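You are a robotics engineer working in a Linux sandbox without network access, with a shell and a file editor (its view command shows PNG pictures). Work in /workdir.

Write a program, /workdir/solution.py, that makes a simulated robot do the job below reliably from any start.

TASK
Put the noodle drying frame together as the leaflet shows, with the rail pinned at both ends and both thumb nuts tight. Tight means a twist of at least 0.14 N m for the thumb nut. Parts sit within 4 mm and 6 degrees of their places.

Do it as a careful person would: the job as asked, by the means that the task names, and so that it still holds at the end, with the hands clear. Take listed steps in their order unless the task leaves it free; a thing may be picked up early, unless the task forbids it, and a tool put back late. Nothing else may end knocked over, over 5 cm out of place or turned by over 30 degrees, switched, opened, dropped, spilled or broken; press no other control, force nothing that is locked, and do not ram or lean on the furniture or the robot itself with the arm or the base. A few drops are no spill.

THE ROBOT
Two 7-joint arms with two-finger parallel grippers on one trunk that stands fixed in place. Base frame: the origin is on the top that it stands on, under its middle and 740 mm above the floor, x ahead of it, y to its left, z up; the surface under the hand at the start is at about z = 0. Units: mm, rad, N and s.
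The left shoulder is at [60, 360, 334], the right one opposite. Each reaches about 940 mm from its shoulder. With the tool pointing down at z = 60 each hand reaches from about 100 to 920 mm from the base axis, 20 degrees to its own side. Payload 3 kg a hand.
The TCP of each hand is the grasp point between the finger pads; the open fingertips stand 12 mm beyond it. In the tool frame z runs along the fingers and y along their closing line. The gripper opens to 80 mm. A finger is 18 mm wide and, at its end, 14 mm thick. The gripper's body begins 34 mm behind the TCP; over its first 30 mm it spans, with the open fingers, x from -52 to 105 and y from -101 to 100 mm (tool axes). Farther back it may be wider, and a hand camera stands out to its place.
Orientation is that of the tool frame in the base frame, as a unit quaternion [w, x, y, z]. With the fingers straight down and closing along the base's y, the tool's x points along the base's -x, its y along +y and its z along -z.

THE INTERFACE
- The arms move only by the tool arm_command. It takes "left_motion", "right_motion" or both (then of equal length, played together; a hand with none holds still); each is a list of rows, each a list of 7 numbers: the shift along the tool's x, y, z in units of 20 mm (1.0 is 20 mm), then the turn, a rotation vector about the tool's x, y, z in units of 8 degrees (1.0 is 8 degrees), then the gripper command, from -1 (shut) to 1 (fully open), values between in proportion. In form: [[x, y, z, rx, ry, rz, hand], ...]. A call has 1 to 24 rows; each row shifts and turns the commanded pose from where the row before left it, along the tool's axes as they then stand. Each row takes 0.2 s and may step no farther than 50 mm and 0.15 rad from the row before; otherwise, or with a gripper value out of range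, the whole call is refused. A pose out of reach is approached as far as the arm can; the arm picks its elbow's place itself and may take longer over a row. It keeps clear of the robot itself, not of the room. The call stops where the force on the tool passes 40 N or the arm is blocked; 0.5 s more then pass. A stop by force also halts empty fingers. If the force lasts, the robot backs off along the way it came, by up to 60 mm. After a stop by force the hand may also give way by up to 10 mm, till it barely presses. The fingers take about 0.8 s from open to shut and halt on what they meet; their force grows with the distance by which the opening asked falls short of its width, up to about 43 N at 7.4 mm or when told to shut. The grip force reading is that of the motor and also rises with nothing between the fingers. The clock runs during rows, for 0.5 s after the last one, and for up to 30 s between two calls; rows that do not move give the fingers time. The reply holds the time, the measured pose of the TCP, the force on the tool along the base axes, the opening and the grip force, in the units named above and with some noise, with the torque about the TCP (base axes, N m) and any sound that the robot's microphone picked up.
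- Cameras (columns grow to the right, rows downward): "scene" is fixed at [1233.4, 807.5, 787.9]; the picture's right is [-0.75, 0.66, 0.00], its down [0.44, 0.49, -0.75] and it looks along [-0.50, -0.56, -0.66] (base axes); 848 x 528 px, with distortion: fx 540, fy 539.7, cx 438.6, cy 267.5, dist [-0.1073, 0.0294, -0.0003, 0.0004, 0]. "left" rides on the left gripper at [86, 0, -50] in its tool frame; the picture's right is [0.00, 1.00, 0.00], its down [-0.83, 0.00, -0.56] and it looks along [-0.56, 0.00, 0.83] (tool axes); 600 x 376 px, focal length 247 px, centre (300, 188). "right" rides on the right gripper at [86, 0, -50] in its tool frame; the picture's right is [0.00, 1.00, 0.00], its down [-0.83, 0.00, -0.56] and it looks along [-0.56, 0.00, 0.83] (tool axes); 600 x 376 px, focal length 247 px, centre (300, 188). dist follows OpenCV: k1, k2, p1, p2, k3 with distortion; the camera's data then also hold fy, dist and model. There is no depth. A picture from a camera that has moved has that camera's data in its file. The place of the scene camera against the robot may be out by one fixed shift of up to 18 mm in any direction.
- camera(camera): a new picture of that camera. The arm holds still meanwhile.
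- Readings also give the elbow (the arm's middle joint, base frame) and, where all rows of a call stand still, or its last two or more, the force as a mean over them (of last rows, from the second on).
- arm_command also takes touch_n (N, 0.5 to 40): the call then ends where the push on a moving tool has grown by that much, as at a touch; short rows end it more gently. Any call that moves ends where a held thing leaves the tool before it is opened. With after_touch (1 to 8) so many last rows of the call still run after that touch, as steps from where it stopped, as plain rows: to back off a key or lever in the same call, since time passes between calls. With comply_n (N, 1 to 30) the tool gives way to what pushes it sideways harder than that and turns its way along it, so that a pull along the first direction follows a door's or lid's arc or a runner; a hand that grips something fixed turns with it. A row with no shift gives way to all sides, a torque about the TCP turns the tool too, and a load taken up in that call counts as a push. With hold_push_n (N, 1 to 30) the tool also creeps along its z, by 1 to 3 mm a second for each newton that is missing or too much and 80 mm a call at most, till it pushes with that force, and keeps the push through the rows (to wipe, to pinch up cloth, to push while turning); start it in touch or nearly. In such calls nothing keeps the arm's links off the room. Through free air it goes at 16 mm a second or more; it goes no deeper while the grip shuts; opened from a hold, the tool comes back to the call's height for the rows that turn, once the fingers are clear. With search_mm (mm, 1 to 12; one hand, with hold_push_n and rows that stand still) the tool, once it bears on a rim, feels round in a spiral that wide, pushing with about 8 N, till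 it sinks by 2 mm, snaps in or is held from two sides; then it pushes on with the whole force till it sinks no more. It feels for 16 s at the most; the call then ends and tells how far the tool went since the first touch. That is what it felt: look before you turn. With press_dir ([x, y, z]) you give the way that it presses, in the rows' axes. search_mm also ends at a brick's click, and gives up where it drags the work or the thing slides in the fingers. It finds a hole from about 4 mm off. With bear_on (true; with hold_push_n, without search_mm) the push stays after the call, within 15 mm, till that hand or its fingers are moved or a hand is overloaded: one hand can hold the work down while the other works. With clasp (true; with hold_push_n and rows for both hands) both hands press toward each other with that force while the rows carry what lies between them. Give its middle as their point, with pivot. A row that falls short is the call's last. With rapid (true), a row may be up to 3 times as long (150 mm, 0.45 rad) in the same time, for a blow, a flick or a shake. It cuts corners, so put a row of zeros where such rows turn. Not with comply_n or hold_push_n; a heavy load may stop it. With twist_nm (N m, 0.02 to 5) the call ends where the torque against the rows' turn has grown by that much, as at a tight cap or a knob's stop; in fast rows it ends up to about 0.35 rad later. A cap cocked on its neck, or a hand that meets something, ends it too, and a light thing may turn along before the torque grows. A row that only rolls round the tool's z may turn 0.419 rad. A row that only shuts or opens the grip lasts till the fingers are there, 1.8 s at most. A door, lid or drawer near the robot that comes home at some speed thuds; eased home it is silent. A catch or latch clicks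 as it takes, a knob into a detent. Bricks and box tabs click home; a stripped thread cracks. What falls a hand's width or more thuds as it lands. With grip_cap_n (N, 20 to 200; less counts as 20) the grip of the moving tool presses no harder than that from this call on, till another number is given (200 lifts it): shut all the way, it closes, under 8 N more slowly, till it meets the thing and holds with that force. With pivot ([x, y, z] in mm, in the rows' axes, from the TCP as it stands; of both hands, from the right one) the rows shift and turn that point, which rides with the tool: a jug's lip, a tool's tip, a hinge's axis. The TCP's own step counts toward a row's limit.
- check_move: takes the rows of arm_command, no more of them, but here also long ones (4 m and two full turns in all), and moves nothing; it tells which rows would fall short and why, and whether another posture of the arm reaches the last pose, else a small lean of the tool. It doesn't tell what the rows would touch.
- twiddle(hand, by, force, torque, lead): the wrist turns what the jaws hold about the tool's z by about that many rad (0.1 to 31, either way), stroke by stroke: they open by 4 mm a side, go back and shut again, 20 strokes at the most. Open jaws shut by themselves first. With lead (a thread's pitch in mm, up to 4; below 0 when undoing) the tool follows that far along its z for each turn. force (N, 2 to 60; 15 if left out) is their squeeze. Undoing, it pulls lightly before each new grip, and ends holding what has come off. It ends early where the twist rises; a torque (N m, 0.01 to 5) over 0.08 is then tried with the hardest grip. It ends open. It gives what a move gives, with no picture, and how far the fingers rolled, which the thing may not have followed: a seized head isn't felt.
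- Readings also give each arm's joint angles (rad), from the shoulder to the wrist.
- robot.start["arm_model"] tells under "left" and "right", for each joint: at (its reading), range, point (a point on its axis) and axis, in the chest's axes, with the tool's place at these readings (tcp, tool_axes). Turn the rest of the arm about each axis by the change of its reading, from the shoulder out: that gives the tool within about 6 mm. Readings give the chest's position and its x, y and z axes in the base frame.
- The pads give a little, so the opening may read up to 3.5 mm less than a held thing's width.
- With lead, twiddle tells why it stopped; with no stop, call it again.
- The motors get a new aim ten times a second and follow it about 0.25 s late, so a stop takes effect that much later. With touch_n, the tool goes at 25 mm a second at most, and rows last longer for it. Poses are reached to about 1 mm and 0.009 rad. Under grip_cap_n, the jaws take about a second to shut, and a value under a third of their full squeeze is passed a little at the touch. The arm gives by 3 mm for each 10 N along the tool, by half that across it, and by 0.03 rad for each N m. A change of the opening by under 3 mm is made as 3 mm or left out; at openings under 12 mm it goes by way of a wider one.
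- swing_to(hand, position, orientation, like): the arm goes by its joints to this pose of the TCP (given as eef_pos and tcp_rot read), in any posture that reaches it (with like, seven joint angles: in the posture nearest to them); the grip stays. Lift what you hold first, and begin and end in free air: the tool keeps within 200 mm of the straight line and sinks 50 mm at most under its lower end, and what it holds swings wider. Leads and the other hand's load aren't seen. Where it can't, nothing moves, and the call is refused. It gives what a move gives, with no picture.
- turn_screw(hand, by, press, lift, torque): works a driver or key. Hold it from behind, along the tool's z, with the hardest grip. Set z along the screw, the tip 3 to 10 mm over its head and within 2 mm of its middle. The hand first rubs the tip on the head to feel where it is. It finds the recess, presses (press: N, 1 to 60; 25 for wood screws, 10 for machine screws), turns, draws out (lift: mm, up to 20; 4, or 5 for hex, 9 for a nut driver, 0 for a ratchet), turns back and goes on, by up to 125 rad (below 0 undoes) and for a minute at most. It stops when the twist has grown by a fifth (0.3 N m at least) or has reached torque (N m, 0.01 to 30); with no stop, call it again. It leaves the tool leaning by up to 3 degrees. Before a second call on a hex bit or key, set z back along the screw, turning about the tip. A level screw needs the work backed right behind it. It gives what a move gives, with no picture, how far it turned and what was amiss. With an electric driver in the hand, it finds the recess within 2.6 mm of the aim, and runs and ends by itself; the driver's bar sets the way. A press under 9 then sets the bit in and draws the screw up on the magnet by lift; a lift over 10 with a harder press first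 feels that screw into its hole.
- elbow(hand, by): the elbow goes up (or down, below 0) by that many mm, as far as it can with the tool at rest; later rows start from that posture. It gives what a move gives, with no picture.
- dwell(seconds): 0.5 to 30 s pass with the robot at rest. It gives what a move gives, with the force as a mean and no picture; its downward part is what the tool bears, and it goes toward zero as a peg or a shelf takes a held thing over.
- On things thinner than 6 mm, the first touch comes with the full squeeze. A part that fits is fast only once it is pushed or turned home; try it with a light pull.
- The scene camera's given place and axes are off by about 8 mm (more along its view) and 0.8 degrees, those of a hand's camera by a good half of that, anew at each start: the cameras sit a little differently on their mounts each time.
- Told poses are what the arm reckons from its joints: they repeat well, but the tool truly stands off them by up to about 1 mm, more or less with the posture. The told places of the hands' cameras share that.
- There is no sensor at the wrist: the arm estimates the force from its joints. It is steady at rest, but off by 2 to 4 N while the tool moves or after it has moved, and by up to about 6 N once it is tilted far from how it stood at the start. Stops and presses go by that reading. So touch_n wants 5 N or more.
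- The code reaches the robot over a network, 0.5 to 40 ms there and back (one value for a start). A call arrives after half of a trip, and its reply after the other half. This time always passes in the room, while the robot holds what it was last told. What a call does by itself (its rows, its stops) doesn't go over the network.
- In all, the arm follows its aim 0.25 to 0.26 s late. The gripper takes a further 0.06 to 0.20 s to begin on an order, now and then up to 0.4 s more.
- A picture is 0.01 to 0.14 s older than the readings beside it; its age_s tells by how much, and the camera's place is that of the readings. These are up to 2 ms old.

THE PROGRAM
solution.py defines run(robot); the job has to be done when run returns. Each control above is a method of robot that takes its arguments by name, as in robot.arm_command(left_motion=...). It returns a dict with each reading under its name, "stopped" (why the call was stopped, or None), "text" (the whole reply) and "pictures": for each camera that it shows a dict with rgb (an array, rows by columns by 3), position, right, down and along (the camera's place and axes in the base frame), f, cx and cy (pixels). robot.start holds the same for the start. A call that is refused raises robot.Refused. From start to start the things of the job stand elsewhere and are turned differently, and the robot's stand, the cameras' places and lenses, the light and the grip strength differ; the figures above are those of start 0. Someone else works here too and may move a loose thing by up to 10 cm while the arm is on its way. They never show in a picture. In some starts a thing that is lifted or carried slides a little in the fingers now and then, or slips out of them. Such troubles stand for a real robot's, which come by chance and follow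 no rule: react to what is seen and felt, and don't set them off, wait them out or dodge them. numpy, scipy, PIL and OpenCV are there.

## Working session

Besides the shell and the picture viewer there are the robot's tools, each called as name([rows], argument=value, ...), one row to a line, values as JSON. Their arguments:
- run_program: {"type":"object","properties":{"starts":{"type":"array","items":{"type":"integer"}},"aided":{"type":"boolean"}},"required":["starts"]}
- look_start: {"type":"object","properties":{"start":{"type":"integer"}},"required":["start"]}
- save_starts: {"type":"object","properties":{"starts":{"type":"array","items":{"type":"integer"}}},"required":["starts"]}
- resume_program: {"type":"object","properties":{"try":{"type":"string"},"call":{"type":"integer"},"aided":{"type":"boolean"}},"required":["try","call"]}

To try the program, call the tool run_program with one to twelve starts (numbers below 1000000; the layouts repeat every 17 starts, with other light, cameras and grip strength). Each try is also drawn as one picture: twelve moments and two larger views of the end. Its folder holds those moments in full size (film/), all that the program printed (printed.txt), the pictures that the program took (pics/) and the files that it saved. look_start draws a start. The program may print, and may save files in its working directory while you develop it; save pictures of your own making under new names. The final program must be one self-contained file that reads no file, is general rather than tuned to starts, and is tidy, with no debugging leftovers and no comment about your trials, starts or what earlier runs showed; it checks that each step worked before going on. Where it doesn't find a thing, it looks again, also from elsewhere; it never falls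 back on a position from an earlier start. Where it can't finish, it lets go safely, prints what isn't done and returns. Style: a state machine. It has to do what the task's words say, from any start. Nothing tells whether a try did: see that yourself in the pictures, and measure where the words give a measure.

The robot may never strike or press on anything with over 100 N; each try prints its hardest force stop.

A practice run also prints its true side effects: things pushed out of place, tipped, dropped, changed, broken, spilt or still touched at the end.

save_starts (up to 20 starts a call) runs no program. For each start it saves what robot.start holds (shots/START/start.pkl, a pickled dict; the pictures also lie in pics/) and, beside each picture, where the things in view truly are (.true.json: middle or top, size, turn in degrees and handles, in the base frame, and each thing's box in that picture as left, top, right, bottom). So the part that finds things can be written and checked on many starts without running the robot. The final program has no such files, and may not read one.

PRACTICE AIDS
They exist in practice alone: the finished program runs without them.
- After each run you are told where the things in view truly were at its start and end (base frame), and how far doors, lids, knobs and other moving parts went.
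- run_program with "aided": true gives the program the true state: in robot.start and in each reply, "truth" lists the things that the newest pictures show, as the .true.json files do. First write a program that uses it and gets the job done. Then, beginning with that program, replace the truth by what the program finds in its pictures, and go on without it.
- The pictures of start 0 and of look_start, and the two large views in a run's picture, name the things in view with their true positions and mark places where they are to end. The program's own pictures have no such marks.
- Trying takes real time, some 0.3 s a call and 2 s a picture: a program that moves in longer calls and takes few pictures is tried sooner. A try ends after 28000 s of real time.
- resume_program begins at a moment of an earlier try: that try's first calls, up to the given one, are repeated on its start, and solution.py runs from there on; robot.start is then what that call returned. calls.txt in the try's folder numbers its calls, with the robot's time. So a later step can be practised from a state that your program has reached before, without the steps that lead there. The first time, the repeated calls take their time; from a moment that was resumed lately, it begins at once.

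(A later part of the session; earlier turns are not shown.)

```bash
cd /workdir && cat src/a_geometry.py src/b_shapes.py
```

```text
import contextlib
import copy
import functools
import itertools
from types import SimpleNamespace

import cv2
import numpy as np
from scipy.optimize import linear_sum_assignment
from scipy.spatial import cKDTree
from scipy.spatial.transform import Rotation

# ----------------------------------------------------------------------------
# Geometry: poses are 4 x 4 matrices, lengths are mm, angles are degrees
# ----------------------------------------------------------------------------

X, Y, Z = np.eye(3)
HANDS = ("left", "right")


def unit(v):
    v = np.asarray(v, float)
    return v / np.maximum(np.linalg.norm(v, axis=-1, keepdims=True), 1e-12)


def length(v):
    return float(np.linalg.norm(v))


def pose(rotation=None, position=(0, 0, 0)):
    T = np.eye(4)
    if rotation is not None:
        T[:3, :3] = rotation
    T[:3, 3] = position
    return T


def shift(x, y=None, z=None):
    return pose(None, x if y is None else (x, y, z))


def spin(vector):
    """Rotation matrix of a rotation vector in radians."""
    return cv2.Rodrigues(np.asarray(vector, float))[0]


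def spin_of(R):
    """Rotation vector in radians of a rotation matrix or pose."""
    return Rotation.from_matrix(R[:3, :3]).as_rotvec()


def turn(axis, degrees):
    return pose(spin(unit(axis) * np.radians(degrees)))


def about(point, T):
    """The motion T carried out about a point instead of the origin."""
    return shift(point) @ T @ shift(-np.asarray(point, float))


def inverse(T):
    return pose(T[:3, :3].T, -T[:3, :3].T @ T[:3, 3])


def carry(T, points):
    return np.asarray(points, float) @ T[:3, :3].T + T[:3, 3]


def angle_between(a, b):
    return float(np.degrees(np.arccos(np.clip(unit(a) @ unit(b), -1, 1))))


def apart(A, B):
    """Distance and angle between two poses."""
    return length(A[:3, 3] - B[:3, 3]), np.degrees(length(spin_of(inverse(A) @ B)))


def blend(A, B, s):
    R = A[:3, :3] @ spin(s * spin_of(inverse(A) @ B))
    return pose(R, (1 - s) * A[:3, 3] + s * B[:3, 3])


def heading(v):
    return float(np.degrees(np.arctan2(v[1], v[0])))


def levelled(T):
    """The pose set flat on the table."""
    return shift(*T[:2, 3], 0) @ turn(Z, heading(T[:3, 0]))


def aligned(a, b):
    """The smallest turn that takes the direction a into b."""
    axis = np.cross(unit(a), unit(b))
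    return turn(axis, angle_between(a, b)) if length(axis) > 1e-9 else pose()


class Boxes:
    """Oriented boxes: poses (..., n, 4, 4) of their middles, half sizes (n, 3) and
    the radii (n) by which they are padded all round."""

    def __init__(self, poses=(), halves=(), radii=0.0):
        self.poses = np.asarray(poses, float) if len(poses) else np.zeros((0, 4, 4))
        self.halves = np.asarray(halves, float).reshape(-1, 3)
        self.radii = np.zeros(len(self.halves)) + radii

    def __len__(self):
        return len(self.halves)

    @classmethod
    def spanning(cls, *spans, rounded=0.0):
        """From ((x0, x1), (y0, y1), (z0, z1)) ranges."""
        spans = np.array(spans, float)
        halves = np.abs(np.diff(spans, axis=2)[..., 0]) / 2
        return cls([shift(s.mean(1)) for s in spans], halves - rounded, rounded)

    @classmethod
    def capsule(cls, a, b, radius):
        a, b = np.asarray(a, float), np.asarray(b, float)
        way = (b - a) * (1 if b[2] >= a[2] else -1)
        return cls([shift((a + b) / 2) @ aligned(Z, way)], [(0, 0, length(way) / 2)], radius)

    @classmethod
    def joined(cls, groups):
        groups = [g for g in groups if len(g)]
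        if not groups:
            return cls()
        return cls(np.concatenate([g.poses for g in groups], axis=-3),
                   np.concatenate([g.halves for g in groups]), np.concatenate([g.radii for g in groups]))

    def moved(self, T):
        return Boxes(T[..., None, :, :] @ self.poses, self.halves, self.radii)

    def grown(self, by):
        return Boxes(self.poses, self.halves, self.radii + by)

    def hide(self, points, eye):
        """Which of the points are hidden from the eye by these boxes."""
        if not len(self) or not len(points):
            return np.zeros(len(points), bool)
        R, c, half = self.poses[:, :3, :3], self.poses[:, :3, 3], self.halves + self.radii[:, None]
        middle = points.mean(0)
        way = middle - eye
        s = np.clip((c - eye) @ way / (way @ way), 0, 1)
        reach = np.linalg.norm(points - middle, axis=1).max() + np.linalg.norm(half, axis=1)
        near = np.linalg.norm(eye + s[:, None] * way - c, axis=1) < reach
        R, c, half = R[near], c[near], half[near, None]
        start = (eye - c)[:, None] @ R
        step = (points - eye) @ R
        step = np.where(np.abs(step) < 1e-9, 1e-9, step)
        a, b = (-half - start) / step, (half - start) / step
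        enter, leave = np.minimum(a, b).max(2), np.maximum(a, b).min(2)
        return ((enter < leave) & (enter > 0) & (enter < 1)).any(0)

    def gaps(self, other, limit=40.0):
        """Least separation of each of these boxes from the others, at most limit."""
        poses = self.poses.reshape(-1, 4, 4)
        result = np.full(len(poses), float(limit))
        if not len(self) or not len(other):
            return result.reshape(self.poses.shape[:-2])
        index = np.arange(len(poses)) % len(self)
        halves, radii = self.halves[index], self.radii[index]
        reach = np.linalg.norm(halves, axis=1) + radii + limit
        for T, half, radius in zip(other.poses, other.halves, other.radii):
            offset = (poses[:, :3, 3] - T[:3, 3]) @ T[:3, :3]
            outside = np.sign(offset) * np.maximum(np.abs(offset) - half, 0)
            i = np.flatnonzero(np.einsum("nk,nk->n", outside, outside) < (reach + radius) ** 2)
            if not len(i):
                continue
            A = poses[i, :3, :3].transpose(0, 2, 1) @ T[:3, :3]
            B = np.broadcast_to(np.eye(3), A.shape)
            crossed = np.cross(A[:, :, None], B[:, None]).reshape(-1, 9, 3)
            axes = np.concatenate([A, B, crossed, outside[i, None]], axis=1)
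            norms = np.linalg.norm(axes, axis=2)
            gap = (np.abs(axes @ offset[i, :, None])[..., 0] - np.abs(axes) @ half
                   - (np.abs(axes @ A.transpose(0, 2, 1)) @ halves[i, :, None])[..., 0])
            gap = np.where(norms > 1e-3, gap / np.maximum(norms, 1e-3), -np.inf).max(1)
            result[i] = np.minimum(result[i], gap - radii[i] - radius)
        return result.reshape(self.poses.shape[:-2])
# ----------------------------------------------------------------------------
# Models of the parts, each in the axes that it has in the finished frame:
# x along the plank, y across it, z up
# ----------------------------------------------------------------------------

PLANK_TOP = 28.0
POST_X = 116.0           # middle of each upright from the middle of the plank
TENON = 25.0             # length of an upright's lower tenon
WINDOW = 70.0            # height of the rail's window over the lower shoulder
SHOULDER = 170.0         # height of the upper shoulder over the lower one
NECK_TOP = 190.0         # end of the upper tenon
STUD_TOP = 207.0
RAIL_END = 152.0
PIN_X = 134.0
SHANK = 28.0
ARM_TOP = 22.0
NOTCHES = (-92.0, -62.0, -32.0, 32.0, 62.0, 92.0)
NOTCH_FLOOR = 12.7
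ROD_RADIUS = 6.0
NUT_TOP = 16.0


class Shape:
    """Edges to be matched with pictures, and boxes that stand for the solid."""

    STEP = 2.5

    def __init__(self, kind, colour):
        self.kind, self.colour = kind, colour
        self.edges = np.zeros((0, 14))   # point, tangent, both face normals, convex, smooth
        self.lathes = []
        self.solid = Boxes()             # lies within the part: what hides things
        self.hull = Boxes()              # encloses the part: what the robot avoids

    def edge(self, a, b, n1, n2, convex=True):
        a, b = np.asarray(a, float), np.asarray(b, float)
        count = max(1, int(length(b - a) / self.STEP) - 1)
        s = np.linspace(0, 1, count + 2)[1:-1, None]
        rest = np.tile(np.r_[unit(b - a), unit(n1), unit(n2), convex, False], (count, 1))
        self.edges = np.vstack([self.edges, np.hstack([a + s * (b - a), rest])])

    def prism(self, outline, axes, low, high, hole=False):
        """An anticlockwise outline in the first two axes, drawn out along the third."""
        u, v, w = np.array(axes, float)
        outline = np.array(outline[::-1] if hole else outline, float)
        sides = np.roll(outline, -1, 0) - outline
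        points = outline[:, :1] * u + outline[:, 1:] * v
        normals = unit(sides[:, 1:] * u - sides[:, :1] * v)
        for k, a in enumerate(points):
            b = points[(k + 1) % len(points)]
            self.edge(a + low * w, b + low * w, normals[k], -w)
            self.edge(a + high * w, b + high * w, normals[k], w)
            convex = sides[k - 1, 0] * sides[k, 1] > sides[k - 1, 1] * sides[k, 0]
            self.edge(a + low * w, a + high * w, normals[k - 1], normals[k], convex)

    def ring(self, T, radius, before, after, convex=True, smooth=False):
        """A circle about T's z between two faces with (radial, axial) normals."""
        a = np.linspace(0, 2 * np.pi, max(16, int(radius * 3.5)), endpoint=False)
        out = np.c_[np.cos(a), np.sin(a), 0 * a] @ T[:3, :3].T
        axis = T[:3, 2]
        rows = np.hstack([T[:3, 3] + radius * out, np.cross(axis, out),
                          before[0] * out + before[1] * axis, after[0] * out + after[1] * axis,
                          np.tile([convex, smooth], (len(a), 1))])
        self.edges = np.vstack([self.edges, rows])

    def lathe(self, profile, T=pose()):
        """A (radius, height) profile, from the bottom up, turned about T's z."""
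        profile = np.array(profile, float)
        sides = unit(np.diff(profile, axis=0))
        normals = np.c_[sides[:, 1], -sides[:, 0]]
        for k in range(1, len(sides)):
            convex = sides[k - 1, 0] * sides[k, 1] > sides[k - 1, 1] * sides[k, 0]
            self.ring(T @ shift(0, 0, profile[k, 1]), profile[k, 0], normals[k - 1], normals[k], convex,
                      smooth=sides[k - 1] @ sides[k] > 0.8)
        for (r0, h0), (r1, h1), normal in zip(profile, profile[1:], normals):
            if h1 - h0 > 1.5:
                self.lathes.append((T, r0, h0, r1, h1, normal))
                r = min(r0, r1)
                core = Boxes.spanning(*[((-a * r, a * r), (-b * r, b * r), (h0, h1))
                                        for a, b in ((.92, .38), (.7, .7), (.38, .92))])
                self.solid = Boxes.joined([self.solid, core.moved(T)])

    def fill(self, *spans):
        self.solid = Boxes.joined([self.solid, Boxes.spanning(*spans)])

    @functools.cache
    def inner_points(self):
        """Points spread evenly through the solid."""
        random, volumes = np.random.default_rng(0), self.solid.halves.prod(1)
        boxes = random.choice(len(volumes), 160, p=volumes / volumes.sum())
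        return np.array([carry(self.solid.poses[k], random.uniform(-0.95, 0.95, 3) * self.solid.halves[k])
                         for k in boxes])

    def middle(self):
        return (self.edges[:, :3].min(0) + self.edges[:, :3].max(0)) / 2

    def outline(self, eye):
        """Points, tangents, outward directions, convexity and whether they are on
        the silhouette, of the edges that face an eye (given in the part's axes)."""
        e = self.edges
        sight = eye - e[:, :3]
        front1, front2 = (sight * e[:, 6:9]).sum(1) > 0, (sight * e[:, 9:12]).sum(1) > 0
        keep = np.select([e[:, 13] > 0, e[:, 12] > 0], [front1 ^ front2, front1 | front2], front1 & front2)
        rows = [np.c_[e[:, :6], unit(e[:, 6:9] + e[:, 9:12]), e[:, 12], front1 ^ front2][keep]]
        for T, r0, h0, r1, h1, (radial, axial) in self.lathes:
            local = carry(inverse(T), eye)
            cosine = (r0 * radial - axial * (local[2] - h0)) / (radial * np.hypot(*local[:2]) + 1e-9)
            if abs(cosine) >= 1:
                continue
            for a in np.arctan2(local[1], local[0]) + np.array([-1, 1]) * np.arccos(cosine):
                out, axis = T[:3, :3] @ (np.cos(a), np.sin(a), 0), T[:3, 2]
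                start, end = (T[:3, 3] + r * out + h * axis for r, h in ((r0, h0), (r1, h1)))
                count = max(1, int((h1 - h0) / 2) - 1)
                s = np.linspace(0, 1, count + 2)[1:-1, None]
                rest = np.r_[unit(end - start), radial * out + axial * axis, 1, 1]
                rows.append(np.hstack([start + s * (end - start), np.tile(rest, (count, 1))]))
        rows = np.vstack(rows)
        return rows[:, :3], rows[:, 3:6], rows[:, 6:9], rows[:, 9] > 0, rows[:, 10] > 0


def rectangle(half_u, half_v, u=0.0, v=0.0):
    return [(u - half_u, v - half_v), (u + half_u, v - half_v),
            (u + half_u, v + half_v), (u - half_u, v + half_v)]


def mirrored(half_outline):
    return list(half_outline) + [(-u, v) for u, v in half_outline[::-1]]


def both(half):
    return -half, half


def plank_shape():
    s = Shape("plank", "brown")
    s.prism(rectangle(150, 60), (X, Y, Z), 0, PLANK_TOP)
    for side in both(1):
        s.prism(rectangle(8.5, 15.5, side * POST_X), (X, Y, Z), 0, PLANK_TOP, hole=True)
        s.fill((both(150), (side * 15.5, side * 60), (0, PLANK_TOP)),
               ((side * (POST_X + 8.5), side * 150), both(60), (0, PLANK_TOP)))
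    s.fill((both(POST_X - 8.5), both(60), (0, PLANK_TOP)))
    s.hull = Boxes.spanning((both(150), both(60), (0, PLANK_TOP)))
    return s


def upright_shape():
    s, half = Shape("upright", "pale"), 10.6
    s.prism(mirrored([(15, -TENON), (15, 0), (23, 0), (23, SHOULDER), (10, SHOULDER), (10, NECK_TOP)]),
            (Y, Z, X), -8, 8)
    s.prism(rectangle(half, half, 0, WINDOW), (Y, Z, X), -8, 8, hole=True)
    s.lathe([(3, NECK_TOP), (3, STUD_TOP), (0, STUD_TOP)])
    tenons = (both(8), both(15), (-TENON, 0)), (both(8), both(10), (SHOULDER, NECK_TOP))
    s.fill((both(8), both(23), (0, WINDOW - half)), (both(8), both(23), (WINDOW + half, SHOULDER)),
           (both(8), (half, 23), (0, SHOULDER)), (both(8), (-23, -half), (0, SHOULDER)), *tenons)
    s.hull = Boxes.spanning((both(8), both(23), (0, SHOULDER)), *tenons,
                            (both(3), both(3), (NECK_TOP, STUD_TOP)))
    return s


def rail_shape():
    s, body, tip = Shape("rail", "brown"), RAIL_END - 4, 8.4
    for a, b in itertools.product(both(1), both(1)):
        s.edge((-body, 10 * a, 10 * b), (body, 10 * a, 10 * b), a * Y, b * Z)
        for u, v in ((Y, Z), (Z, Y)):
            taper = b * u + 0.4 * a * X
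            for x, half, neighbour in ((RAIL_END, tip, a * X), (body, 10, b * u)):
                middle = a * x * X + half * b * u
                s.edge(middle - half * v, middle + half * v, neighbour, taper)
        s.ring(shift(a * PIN_X, 0, 10 * b), 4.6, (0, b), (0, b))
    s.fill((both(body), both(10), both(10)), (both(RAIL_END), both(tip), both(tip)))
    s.hull = Boxes.spanning((both(RAIL_END), both(10), both(10)))
    return s


def arm_shape():
    s, half, bevel = Shape("arm", "brown"), 6.6, 2.0
    side, lands = [(108, 0), (108, ARM_TOP - bevel), (108 - bevel, ARM_TOP)], [108 - bevel]
    for y in NOTCHES[:2:-1]:
        side += [(y + half + bevel, ARM_TOP), (y + half, ARM_TOP - bevel), (y + half, NOTCH_FLOOR),
                 (y - half, NOTCH_FLOOR), (y - half, ARM_TOP - bevel), (y - half - bevel, ARM_TOP)]
        lands += [y + half + bevel, y - half - bevel]
    side[-2:] = [(NOTCHES[3] - half, ARM_TOP)]
    s.prism(mirrored(side), (Y, Z, X), -14, 14)
    s.prism(rectangle(8.5, 10.5), (X, Y, Z), 0, ARM_TOP, hole=True)
    for sign in both(1):
        s.fill((both(14), (sign * 10.5, sign * 108), (0, NOTCH_FLOOR)),
               (both(14), (sign * 10.5, sign * (NOTCHES[3] - half)), (0, ARM_TOP)),
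               ((sign * 8.5, sign * 14), both(10.5), (0, ARM_TOP)),
               *[(both(14), (sign * a, sign * b), (0, ARM_TOP)) for a, b in zip(lands[:-1:2], lands[1::2])])
    s.hull = Boxes.spanning((both(14), both(108), (0, ARM_TOP)))
    return s


def pin_shape():
    s = Shape("pin", "red")
    s.lathe([(0, -SHANK), (3.2, -SHANK), (4, 0.9 - SHANK), (4, 0), (8, 0), (9, 1), (9, 15), (6, 20), (0, 20)])
    s.hull = Boxes.spanning((both(4), both(4), (-SHANK, 0)), (both(8.5), both(8.5), (0, 20)))
    return s


def nut_shape():
    s = Shape("nut", "brass")
    s.lathe([(0, 0), (7, 0), (7, 5.5), (12.5, 5.5), (12.5, NUT_TOP - 1), (11.5, NUT_TOP), (0, NUT_TOP)])
    s.ring(shift(0, 0, NUT_TOP - 0.8), 3.1, (0, 1), (0, 1))
    s.hull = Boxes.spanning((both(12), both(12), (0, NUT_TOP)))
    return s


def rod_shape():
    s = Shape("rod", "pale")
    s.lathe([(0, -150), (ROD_RADIUS, -150), (ROD_RADIUS, 150), (0, 150)], turn(Y, 90))
    s.hull = Boxes.spanning((both(150), both(ROD_RADIUS), both(ROD_RADIUS)))
    return s


def block_shape():
    s = Shape("block", "blue")
    s.prism(rectangle(50, 20), (X, Y, Z), 0, 30)
    for side in both(1):
        s.ring(shift(side * 25, 0, 30), 5, (0, 1), (0, 1))
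    s.fill((both(50), both(20), (0, 30)))
    s.hull = s.solid
    return s


def leaflet_shape():
    """The origin is the middle of the sheet's lower edge; the print faces along x."""
    s, lean = Shape("leaflet", "paper"), turn(Y, -30)
    sheet = carry(lean, [(0, y, z) for y, z in rectangle(210, 150, 0, 150)])
    for a, b in zip(sheet, np.roll(sheet, -1, 0)):
        out = np.cross(b - a, lean[:3, 0])
        s.edge(a, b, lean[:3, 0] + 1e-5 * out, -lean[:3, 0] + 1e-5 * out)
    s.solid = Boxes.spanning(((-2, -0.5), both(209), (1, 299))).moved(lean)
    s.hull = Boxes.joined([Boxes.spanning(((-12, 0), both(210), (0, 300))).moved(lean),
                           Boxes.spanning(((-185, 0), both(210), (0, 6)),
                                          ((-185, -110), both(210), (0, 190)))])
    return s


SHAPES = {s.kind: s for s in (plank_shape(), upright_shape(), rail_shape(), arm_shape(), pin_shape(),
                              nut_shape(), rod_shape(), block_shape(), leaflet_shape())}


class Node:
    """A pose relative to a parent: the room (None), another node or a hand's name."""

    def __init__(self, local, parent=None):
        self.local, self.parent = local, parent
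        self.anchor = None      # the middle of its leeway, if that is not where it was last seen

    def attach(self, parent, local):
        self.parent, self.local, self.anchor = parent, local, local if parent else None

    def chain(self, tools):
        parent = tools[self.parent] if isinstance(self.parent, str) else self.parent
        return [self] + (parent.chain(tools) if parent else [])

    def rides_on(self, other):
        return isinstance(self.parent, Node) and (self.parent is other or self.parent.rides_on(other))

    def world(self, tools=None):
        T = np.eye(4)
        for node in self.chain(tools):
            T = node.local @ T
        return T


class Part(Node):
    def __init__(self, kind, local, parent=None):
        super().__init__(local, parent)
        self.kind, self.shape = kind, SHAPES[kind]
```

```bash
cd /workdir && ./go.sh 15 && cat src/c_fitting.py src/d_finding.py
```

```text
2547 lines
# ----------------------------------------------------------------------------
# Fitting the models to pictures
# ----------------------------------------------------------------------------

def camera_pose(picture):
    axes = np.array([picture["right"], picture["down"], picture["along"]], float).T
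    u, _, v = np.linalg.svd(axes)
    return pose(u @ v, picture["position"])


def sample(image, pixels):
    """Interpolated values of an image at pixel positions of any shape."""
    flat = np.asarray(pixels, np.float32).reshape(-1, 2)
    padded = np.pad(flat, ((0, -len(flat) % 256 or 256), (0, 0))).reshape(-1, 256, 2)
    values = cv2.remap(image, padded, None, cv2.INTER_LINEAR, borderMode=cv2.BORDER_CONSTANT)
    return values.reshape(-1, *image.shape[2:])[:len(flat)].reshape(*np.shape(pixels)[:-1], *image.shape[2:])


class View:
    """A picture with its camera, the hands' poses at that time and the robot's bulk."""

    def __init__(self, picture, mount, tools, bulk):
        self.rgb = np.asarray(picture["rgb"])[..., :3]
        self.mount, self.tools, self.bulk = mount, tools, bulk
        self.focal = np.array([picture["f"], picture.get("fy", picture["f"])], float)
        self.centre = np.array([picture["cx"], picture["cy"]], float) - 0.5
        self.distortion = np.array(picture.get("dist", np.zeros(5)), float)
        self.size = np.array(self.rgb.shape[1::-1])
        self.smooth = cv2.GaussianBlur(self.rgb.astype(np.float32), (0, 0), 0.6)
        self.table_colour = None
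        self.cache = {}

    @property
    def camera(self):
        return self.mount.world(self.tools)

    def project(self, points, camera=None):
        """Pixels of points; those outside the field of view land far off the picture."""
        local = carry(inverse(self.camera if camera is None else camera), points)
        n = local[..., :2] / np.maximum(local[..., 2:], 1e-3)
        r2 = (n * n).sum(-1, keepdims=True)
        if self.distortion.any():
            k1, k2, p1, p2, k3 = self.distortion
            a, b, r2 = n[..., :1], n[..., 1:], np.minimum(r2, 1.6)
            n = n * (1 + r2 * (k1 + r2 * (k2 + r2 * k3))) + np.concatenate(
                [2 * p1 * a * b + p2 * (r2 + 2 * a * a), p1 * (r2 + 2 * b * b) + 2 * p2 * a * b], -1)
        return np.clip(n * self.focal + self.centre, -9000, 9000)

    def inside(self, pixels, border=3):
        return ((pixels > border) & (pixels < self.size - 1 - border)).all(-1)

    def edge_field(self, blur):
        """The picture's edges as vectors at twice their angle, spread over blur pixels."""
        level = max(0, round(2 * np.log2(blur)))
        if level not in self.cache:
            gx, gy = (cv2.Sobel(self.smooth, cv2.CV_32F, *order, scale=1 / 8) for order in ((1, 0), (0, 1)))
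            field = np.dstack([(gx * gx - gy * gy).sum(2), (2 * gx * gy).sum(2)])
            field /= (np.linalg.norm(field, axis=2) + (self.smooth.mean(2) + 20) / 2.5)[..., None]
            self.cache[level] = cv2.GaussianBlur(field, (0, 0), 2 ** (level / 2)) * 2 ** (level / 2)
        return self.cache[level]

    def visible_edges(self, part, others):
        """The part's edge points that this view should show, with their places in it."""
        T, camera = part.world(self.tools), self.camera
        eye = carry(inverse(T), camera[:3, 3])
        points, tangents, outward, convex, rim = part.shape.outline(eye)
        pixels = self.project(carry(T, points), camera)
        keep = self.inside(pixels)
        keep[keep] = ~part.shape.solid.grown(-0.1).hide(points[keep] + 0.25 * outward[keep], eye)
        screens = Boxes.joined([self.bulk] + [o.shape.solid.grown(0.7).moved(o.world(self.tools))
                                              for o in others if o is not part])
        keep[keep] = ~screens.hide(carry(T, points[keep]), camera[:3, 3])
        points, tangents, outward, pixels = points[keep], tangents[keep], outward[keep], pixels[keep]
        along = self.project(carry(T, points + tangents), camera) - pixels
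        normals = unit(along)[:, ::-1] * (1, -1)
        away = self.project(carry(T, points + outward), camera) - pixels
        normals *= np.where((normals * away).sum(1) < 0, -1, 1)[:, None]
        weights = np.clip(np.linalg.norm(along, axis=1) * Shape.STEP / 5, 0.05, 1)
        return SimpleNamespace(points=points, pixels=pixels, normals=normals, weights=weights,
                               convex=convex[keep], rim=rim[keep])

    def match(self, part, others, reach):
        """For each clear model edge point, the picture's edge within reach (pixels)."""
        e = self.visible_edges(part, others)
        keep = e.convex.copy()
        if len(e.points) > 1:
            i, j = cKDTree(e.pixels).query_pairs(6, output_type="ndarray").T
            across = np.abs(((e.pixels[i] - e.pixels[j]) * e.normals[i]).sum(1))
            twins = (across > 0.5) & (across < 2.6) & (np.abs((e.normals[i] * e.normals[j]).sum(1)) > 0.985)
            keep[i[twins]] = keep[j[twins]] = False
        points, pixels, normals = e.points[keep], e.pixels[keep], e.normals[keep]
        offsets = np.arange(-reach - 1.5, reach + 1.51, 0.5)
        line = pixels[:, None] + offsets[None, :, None] * normals[:, None]
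        sideways = (normals[:, ::-1] * (1, -1))[:, None]
        profile = sum(sample(self.smooth, line + k * sideways) for k in (-1.5, -0.5, 0.5, 1.5)) / 4
        slope = np.linalg.norm(profile[:, 2:] - profile[:, :-2], axis=2)
        slope /= np.sqrt((profile[:, 1:-1].mean(2) + 20) / 120)
        middle, offsets = slope[:, 1:-1], offsets[2:-2]
        peaks = (middle >= slope[:, :-2]) & (middle > slope[:, 2:]) & (middle > 4)
        merit = peaks * np.sqrt(np.minimum(middle, 40)) * np.exp(-0.5 * (offsets / reach) ** 2)
        rows, best = np.arange(len(points)), merit.argmax(1)
        low, top, high = (slope[rows, best + k] for k in range(3))
        found = offsets[best] + 0.25 * (high - low) / np.maximum(2 * top - low - high, 1e-3)
        hit = merit[rows, best] > 0
        return SimpleNamespace(view=self, part=part, points=points, normals=normals, hit=hit,
                               targets=pixels + np.where(hit, found, 0)[:, None] * normals,
                               errors=np.where(hit, found, np.inf), weights=e.weights[keep],
                               trust=hit * e.weights[keep] * np.minimum(top / 12, 1))


def pivot_of(node):
    """The point that a node turns about when it is corrected, in its parent's axes."""
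    if not isinstance(node, Part) or isinstance(node.parent, Part):
        return node.local[:3, 3].copy()
    return np.zeros(3) if isinstance(node.parent, str) else carry(node.local, node.shape.middle())


def search(views, part, others, spans):
    """Tries the part, with all that rides on it, all over the spans (three lengths, three
    angles, either way) and leaves it where its edges lie best on those of the views."""
    group = [part] + [other for other in others if other.rides_on(part)]
    radius = np.linalg.norm(part.shape.edges[:, :3] - carry(inverse(part.local), pivot_of(part)), axis=1).max()
    scale = np.r_[1, 1, 1, np.full(3, np.radians(radius))]
    spans = np.array(spans) * scale
    step = 2.0
    while np.prod(2 * np.floor(spans / step + 0.3) + 1) > 2500:
        step *= 1.2
    while True:
        grid = np.array(list(itertools.product(*[np.arange(-n, n + 1) for n in np.floor(spans / step + 0.3)])))
        grid = grid * step / scale
        turns, pivot = Rotation.from_rotvec(grid[:, 3:], degrees=True).as_matrix(), pivot_of(part)
        score = -1e-6 * (grid ** 2).sum(1)
        for view in views:
            to_parent, edges = part.local @ inverse(part.world(view.tools)), []
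            for member in group:
                e = view.visible_edges(member, [part, *others])
                edges.append(np.c_[carry(to_parent @ member.world(view.tools), e.points), e.normals, e.weights][e.convex])
            edges = np.vstack(edges)
            if len(edges) < 4:
                continue
            every, camera = len(edges) // 130 + 1, to_parent @ view.camera
            points, (nx, ny, weights) = edges[::every, :3], edges[::every, 3:].T
            pixels = view.project((points - pivot) @ turns.transpose(0, 2, 1) + pivot + grid[:, None, :3], camera)
            distance = length(points.mean(0) - camera[:3, 3])
            field = sample(view.edge_field(0.55 * step * view.focal[0] / distance), pixels)
            score += (field * np.c_[nx * nx - ny * ny, 2 * nx * ny]).sum(2) @ weights * every
        best = score.argmax()
        part.local = about(pivot, pose(turns[best], grid[best, :3])) @ part.local
        if step <= 2.0:
            return
        spans, step = np.minimum(spans, 1.2 * step), max(step / 2.4, 2.0)


def twist_rows(node, pivot, tools, points, gradients):
    """How residuals change with a node's shift and turn in its parent's axes."""
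    parent = node.world(tools) @ inverse(node.local)
    g = gradients @ parent[:3, :3]
    return np.hstack([g, np.cross(carry(inverse(parent), points) - pivot, g)])


class Agreement:
    """How much of the parts' edges a fit has met in the pictures."""

    def __init__(self, matches):
        self.matches = matches

    def expected(self, *parts):
        return sum(m.weights.sum() for m in self.matches if m.part in parts)

    def amount(self, *parts):
        return sum(m.weights[np.abs(m.errors) < 1.0].sum() for m in self.matches if m.part in parts)

    def share(self, *parts):
        return self.amount(*parts) / max(self.expected(*parts), 1e-6)

    def under(self, share, *parts):
        """Whether the parts should show well and less than this share of them does."""
        return self.expected(*parts) > 12 and self.share(*parts) < share


def fit(views, parts, free, others=(), reaches=(4, 2.5, 1.5), given=None):
    """Moves the free nodes till the parts' edges lie on those in the views.

    free gives for each node how far it may be off: three lengths and three angles,
    in its parent's axes. Edges are matched anew within each of the reaches (pixels),
    unless matches are given."""
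    nodes = list(free)
    slot = {node: slice(6 * k, 6 * k + 6) for k, node in enumerate(nodes)}
    first = {node: node.local if node.anchor is None else node.anchor for node in nodes}
    pivot = {node: pivot_of(node) for node in nodes}
    stiffness = np.concatenate([np.r_[s[:3], np.radians(s[3:])] for s in free.values()]) ** -2.0
    screens = list(parts) + [o for o in others if o not in parts]
    for reach in reaches:
        matches = given or [view.match(part, screens, reach) for view in views for part in parts]
        for scale in (reach / 2, reach / 3, reach / 4):
            H, b = np.diag(stiffness), np.zeros(len(stiffness))
            for node in nodes:
                moved = node.local @ inverse(first[node])
                b[slot[node]] = np.r_[carry(moved, pivot[node]) - pivot[node], spin_of(moved)]
            b *= stiffness
            for m in matches:
                if not m.hit.any():
                    continue
                view, camera = m.view, m.view.camera
                points = carry(m.part.world(view.tools), m.points)
                local = carry(inverse(camera), points)
                errors = ((view.project(points, camera) - m.targets) * m.normals).sum(1)
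                g = m.normals * view.focal / local[:, 2:]
                g = np.c_[g, -(g * local[:, :2]).sum(1) / local[:, 2]] @ camera[:3, :3].T
                J = np.zeros((len(points), len(b)))
                for sign, owner in ((1, m.part), (-1, view.mount)):
                    for node in owner.chain(view.tools):
                        if node in slot:
                            J[:, slot[node]] += sign * twist_rows(node, pivot[node], view.tools, points, g)
                w = m.trust / (1 + (errors / scale) ** 2) / 0.8 ** 2
                H += J.T @ (J * w[:, None])
                b += J.T @ (w * errors)
            step = -np.linalg.solve(H, b)
            for node in nodes:
                s = step[slot[node]]
                node.local = about(pivot[node], pose(spin(s[3:]), s[:3])) @ node.local
    return Agreement(matches)
# ----------------------------------------------------------------------------
# Finding things in pictures
# ----------------------------------------------------------------------------

# Ranges of redness, blueness and brightness (see colour_logs), each less the table's
COLOURS = {
    "table": ((-0.2, 0.17), (-0.15, 0.13), (-1.3, 1.0)),
    "brown": ((0.45, 1.0), (-0.27, 0.2), (-1.9, 0.3)),
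    "pale": ((0.25, 0.7), (-0.29, 0.04), (-0.9, 1.0)),
    "red": ((0.72, 3.0), (0.24, 2.0), (-2.7, 0.2)),
    "brass": ((0.08, 0.8), (-2.0, -0.23), (-1.6, 1.2)),
    "blue": ((-0.4, 0.3), (0.15, 1.0), (-2.2, 0.0)),
}
WOOD = {"brown", "pale"}

# How each kind of thing can rest, the usual ways first
RESTS = {
    "plank": [pose()],
    "upright": [shift(0, 0, 8) @ turn(Y, 90) @ shift(0, 0, -85), shift(0, 0, 23) @ turn(X, 90) @ shift(0, 0, -85)],
    "rail": [shift(0, 0, 10), shift(0, 0, 10) @ turn(X, 90)],
    "arm": [pose(), shift(0, 0, 14) @ turn(Y, 90) @ shift(0, 0, -11), shift(0, 0, ARM_TOP) @ turn(Y, 180)],
    "pin": [shift(0, 0, SHANK + 1), shift(0, 0, 9) @ turn(Y, 90), shift(0, 0, 20) @ turn(Y, 180)],
    "nut": [pose(), shift(0, 0, 12.4) @ turn(Y, 90) @ shift(0, 0, -8)],
    "rod": [shift(0, 0, 16), shift(0, 0, ROD_RADIUS)],
    "block": [pose()],
}
FLAT = (8, 8, 0.06, 0.03, 0.03, 4)     # leeway of a thing that lies on the table
ROUGH = (10, 10, 10, 0.8, 0.8, 4)     # the same, as an uncorrected camera sees it
CONVINCING = 0.63                     # least merit of a thing that counts as seen


def colour_logs(view):
    red, green, blue = np.log(view.smooth + 4).transpose(2, 0, 1)
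    return np.dstack([red - green, blue + red / 2 - 1.5 * green, green])


def table_colour(view):
    """The commonest blue-green colour in a view."""
    logs = colour_logs(view)[::3, ::3].reshape(-1, 3)
    logs = logs[(logs[:, 0] < -0.05) & (logs[:, 1] < -0.05) & (logs[:, 1] > -0.45)]
    return np.median(logs, axis=0) if len(logs) > 2000 else None


def colour_map(view, colour):
    """How well each pixel fits a colour, from 0 to 1."""
    if colour not in view.cache:
        logs = colour_logs(view) - view.table_colour
        low, high = np.array(COLOURS[colour]).T
        depth = np.minimum(logs - low, high - logs) / (0.08, 0.08, 0.3)
        view.cache[colour] = np.clip(depth.min(2) + 0.5, 0, 1).astype(np.float32)
    return view.cache[colour]


def corners(boxes):
    signs = np.array(list(itertools.product(both(1), repeat=3)))
    return np.array([carry(T, signs * (half + radius))
                     for T, half, radius in zip(boxes.poses, boxes.halves, boxes.radii)]).reshape(-1, 8, 3)


def silhouette(view, boxes):
    """The pixels that boxes cover."""
    mask, camera = np.zeros(view.rgb.shape[:2], np.uint8), view.camera
    for box in corners(boxes):
        depth = carry(inverse(camera), box)[:, 2]
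        if depth.max() > 10:
            front, back = box[depth > 10], box[depth <= 10]
            a, b = depth[depth > 10, None], depth[None, depth <= 10]
            cut = front[:, None] + ((a - 10) / (a - b))[..., None] * (back[None] - front[:, None])
            pixels = view.project(np.vstack([front, cut.reshape(-1, 3)]), camera)
            cv2.fillConvexPoly(mask, cv2.convexHull(np.round(pixels).astype(np.int32)), 1)
    return mask


def ground(region, cell, height=0.0):
    """A grid of points over ((x0, x1), (y0, y1)), indexed by y and x."""
    x, y = np.meshgrid(*[np.arange(low, high, cell) for low, high in region])
    return np.dstack([x, y, np.full_like(x, height)])


def guesses(view, shape, rest, region, known, count):
    """Poses within a region at which a patch of the thing's colour has its outline."""
    box = corners(shape.hull.moved(rest))
    if shape.kind == "pin" and abs(rest[2, 2]) > 0.5:
        box = box[1:]
    low, high = box.min((0, 1)), box.max((0, 1))
    size = (high - low)[:2].max()
    cell = 2.0 if size < 100 else 3.0
    reach = int((np.abs([low[:2], high[:2]]).max() * 1.15 + 30) / cell)
    points = ground([(a - reach * cell, b + reach * cell) for a, b in region], cell, (low[2] + high[2]) / 2)
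    pixels = view.project(points)
    alike = [p for p in known if p.kind == "leaflet" or p.shape.colour == shape.colour or WOOD >= {p.shape.colour, shape.colour}]
    hidden = silhouette(view, Boxes.joined([view.bulk] + [p.shape.solid.grown(2).moved(p.world(view.tools)) for p in alike]))
    seen = sample(1 - hidden.astype(np.float32), pixels)
    patch = sample(colour_map(view, shape.colour), pixels) * seen
    sight = view.camera[:3, 3] - points[patch > 0.5].mean(0) if (patch > 0.5).any() else Z
    smear = min(length(sight[:2]) / max(sight[2], 1), 1.5) * (high[2] - low[2]) / 2
    round_about = size < 30 and abs(rest[2, 2]) > 0.5
    best, yaws = None, None
    for yaw in [0] if round_about else np.arange(0, 360 if shape.kind == "pin" else 180, min(1300 / size, 30)):
        inner = np.zeros((2 * reach + 1,) * 2, np.uint8)
        for b in box:
            outline = carry(turn(Z, yaw), b)[:, :2] / cell + reach
            cv2.fillConvexPoly(inner, cv2.convexHull(np.round(outline * 16).astype(np.int32)), 1, shift=4)
        away = cv2.distanceTransform(1 - inner, cv2.DIST_L2, 3) * cell
        halo = (away > smear + 1) & (away < smear + 10)
        template = (inner / inner.sum() - 1.0 * halo / halo.sum()).astype(np.float32)
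        score = cv2.matchTemplate(patch, template, cv2.TM_CCORR)
        score = cv2.GaussianBlur(score, (0, 0), 1.0)
        if best is None:
            best, yaws = score, np.zeros(score.shape)
        else:
            yaws[score > best] = yaw
            best = np.maximum(best, score)
    found = []
    spacing = int(max((high - low)[:2].min() / 2, 12) / cell) * 2 + 1
    peaks = np.argwhere((best >= cv2.dilate(best, np.ones((spacing, spacing), np.uint8))) & (best > 0.25))
    for row, column in sorted(peaks.tolist(), key=lambda p: -best[p[0], p[1]])[:count]:
        x, y, _ = points[row + reach, column + reach]
        found.append((best[row, column], shift(x, y, 0) @ turn(Z, yaws[row, column]) @ rest))
    return found


def leaflet_guess(views, region):
    """The pose at which the leaflet's outline has the table outside it and none inside."""
    edges = SHAPES["leaflet"].edges[::16]
    outward = unit(edges[:, 6:9] + edges[:, 9:12])
    yaws = np.arange(-40, 41, 5)
    for cell in (24, 8, 3):
        spots = ground(region, cell).reshape(-1, 1, 3)
        scores = np.zeros((len(yaws), len(spots)))
        for (k, yaw), view in itertools.product(enumerate(yaws), views):
            out, inner = (view.project(spots + carry(turn(Z, yaw), edges[:, :3] + s * cell * outward)) for s in (1, -1))
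            table = colour_map(view, "table")
            scores[k] += ((sample(table, out) - 1.5 * sample(table, inner)) * view.inside(inner)).sum(1)
        k, spot = np.unravel_index(scores.argmax(), scores.shape)
        region = [(middle - 2 * cell, middle + 2 * cell) for middle in spots[spot, 0, :2]]
        best = shift(spots[spot, 0]) @ turn(Z, yaws[k])
        yaws = yaws[k] + np.arange(-3, 4) * cell / 14
    return best


def find_leaflet(views):
    """The leaflet, if its outline is borne out by one of the views."""
    guess = leaflet_guess(views, ((100, 800), both(600)))
    for view in views:
        seen = Part("leaflet", guess)
        search([view], seen, [], (16, 16, 10, 0, 0, 2))
        result = fit([view], [seen], {seen: ROUGH})
        if result.share(seen) > 0.8 and result.amount(seen) > 35:
            return Part("leaflet", guess)
    return None


def colour_fit(views, part, others):
    """How much of the part's bulk shows its colour, less what spills over its outline
    (0 to 1), and the largest share of the part that one view shows."""
    filled, spilt, shown = [np.zeros(0)], [np.zeros(1)], 0.0
    for view in views:
        T, eye = part.world(view.tools), view.camera[:3, 3]
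        near = [o.shape.solid.grown(1).moved(o.world(view.tools)) for o in others if o is not part]
        points = carry(T, part.shape.inner_points())
        pixels = view.project(points)
        clear = view.inside(pixels)
        clear[clear] = ~Boxes.joined([view.bulk] + near).hide(points[clear], eye)
        if clear.mean() < 0.15:
            continue
        shown, colour = max(shown, clear.mean()), colour_map(view, part.shape.colour)
        filled.append(sample(colour, pixels[clear]))
        e = view.visible_edges(part, others)
        beside = (e.pixels + e.normals * (2 + 2.5 * view.focal[0] / length(T[:3, 3] - eye)))[e.rim]
        taken = silhouette(view, Boxes.joined(near + [part.shape.solid.moved(T)]))
        spilt.append(sample(colour, beside[sample(taken, beside) == 0]))
    filled = np.concatenate(filled)
    return filled.sum() / max(len(filled), 1) * (1 - np.concatenate(spilt).mean()), shown


def merit(views, part, others, leeway):
    """Fits a part to the views and tells how convincing it is there, from 0 to 1."""
    share = fit(views, [part], {part: leeway}, others).share(part)
    return float(np.sqrt(share * colour_fit(views, part, others)[0]))


def find(kind, views, known, region, count=1, rests=None, leeway=FLAT):
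    """Up to count things of a kind that the hands' cameras show within a region, the most convincing first."""
    shape, trials = SHAPES[kind], []
    doubt = {"plank": 45, "pin": 8, "nut": 8, "rod": 10}.get(kind, 16)
    spans = (doubt, doubt, leeway[2], 0, 0, {"pin": 15, "nut": 0, "rod": 2.5}.get(kind, 5))
    for rest in rests or RESTS[kind]:
        seeds = [(score, T, view) for view in views if view.mount.parent
                 for score, T in guesses(view, shape, rest, region, known, count + 2)]
        tried = []
        for _, T, view in sorted(seeds, key=lambda seed: -seed[0]):
            if len(tried) > 2 * count + 2 or any(length(T[:3, 3] - t[:3, 3]) < 7 for t in tried):
                continue
            tried.append(T)
            for flip in (0, 180) if kind == "upright" else (0,):
                part = Part(kind, about(carry(T, (0, 0, SHOULDER / 2)), turn(Z, flip)) @ T)
                search([view], part, known, spans)
                trials.append((merit(views, part, known, leeway), part))
    found, solid = [], [other for other in known if (kind, other.kind) != ("pin", "block")]
    for score, part in sorted(trials, key=lambda trial: -trial[0]):
        part.score = score
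        taken = Boxes.joined([other.shape.solid.moved(other.world(views[0].tools)) for other in solid + found])
        if score > CONVINCING and shape.solid.moved(part.local).gaps(taken).min() > -4:
            found.append(part)
    if 0 < len(found) < count:
        found += find(kind, views, known + found, region, count - len(found), rests, leeway)
    return found[:count]


def around(T, radius):
    return [(middle - radius, middle + radius) for middle in T[:2, 3]]


def calibrate(views, plank, others):
    """Corrects the cameras' mounts so that all views agree about the plank."""
    matches = []
    for view in views:
        seen = Part("plank", plank.local)
        search([view], seen, others, (30, 30, 16, 0, 0, 2))
        result = fit([view], [seen], {seen: ROUGH}, others, (5, 4, 2.5, 1.5))
        if result.share(seen) > 0.7:
            result.matches[0].part = plank
            matches += result.matches
    if matches:
        fit(views, [plank], {plank: FLAT, **camera_leeway(views)}, others, (40, 12, 4, 1.5), matches)
    return {m.view for m in matches}


def camera_leeway(views):
    free = {}
    for view in views:
        if view.mount.parent:
            free[view.mount] = (6, 6, 6, 0.6, 0.6, 0.6)
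            free[view.tools[view.mount.parent]] = (0.5, 0.5, 0.5, 0.08, 0.08, 0.08)
        else:
            free[view.mount] = (15, 15, 15, 0.9, 0.9, 0.9)
    return free
```

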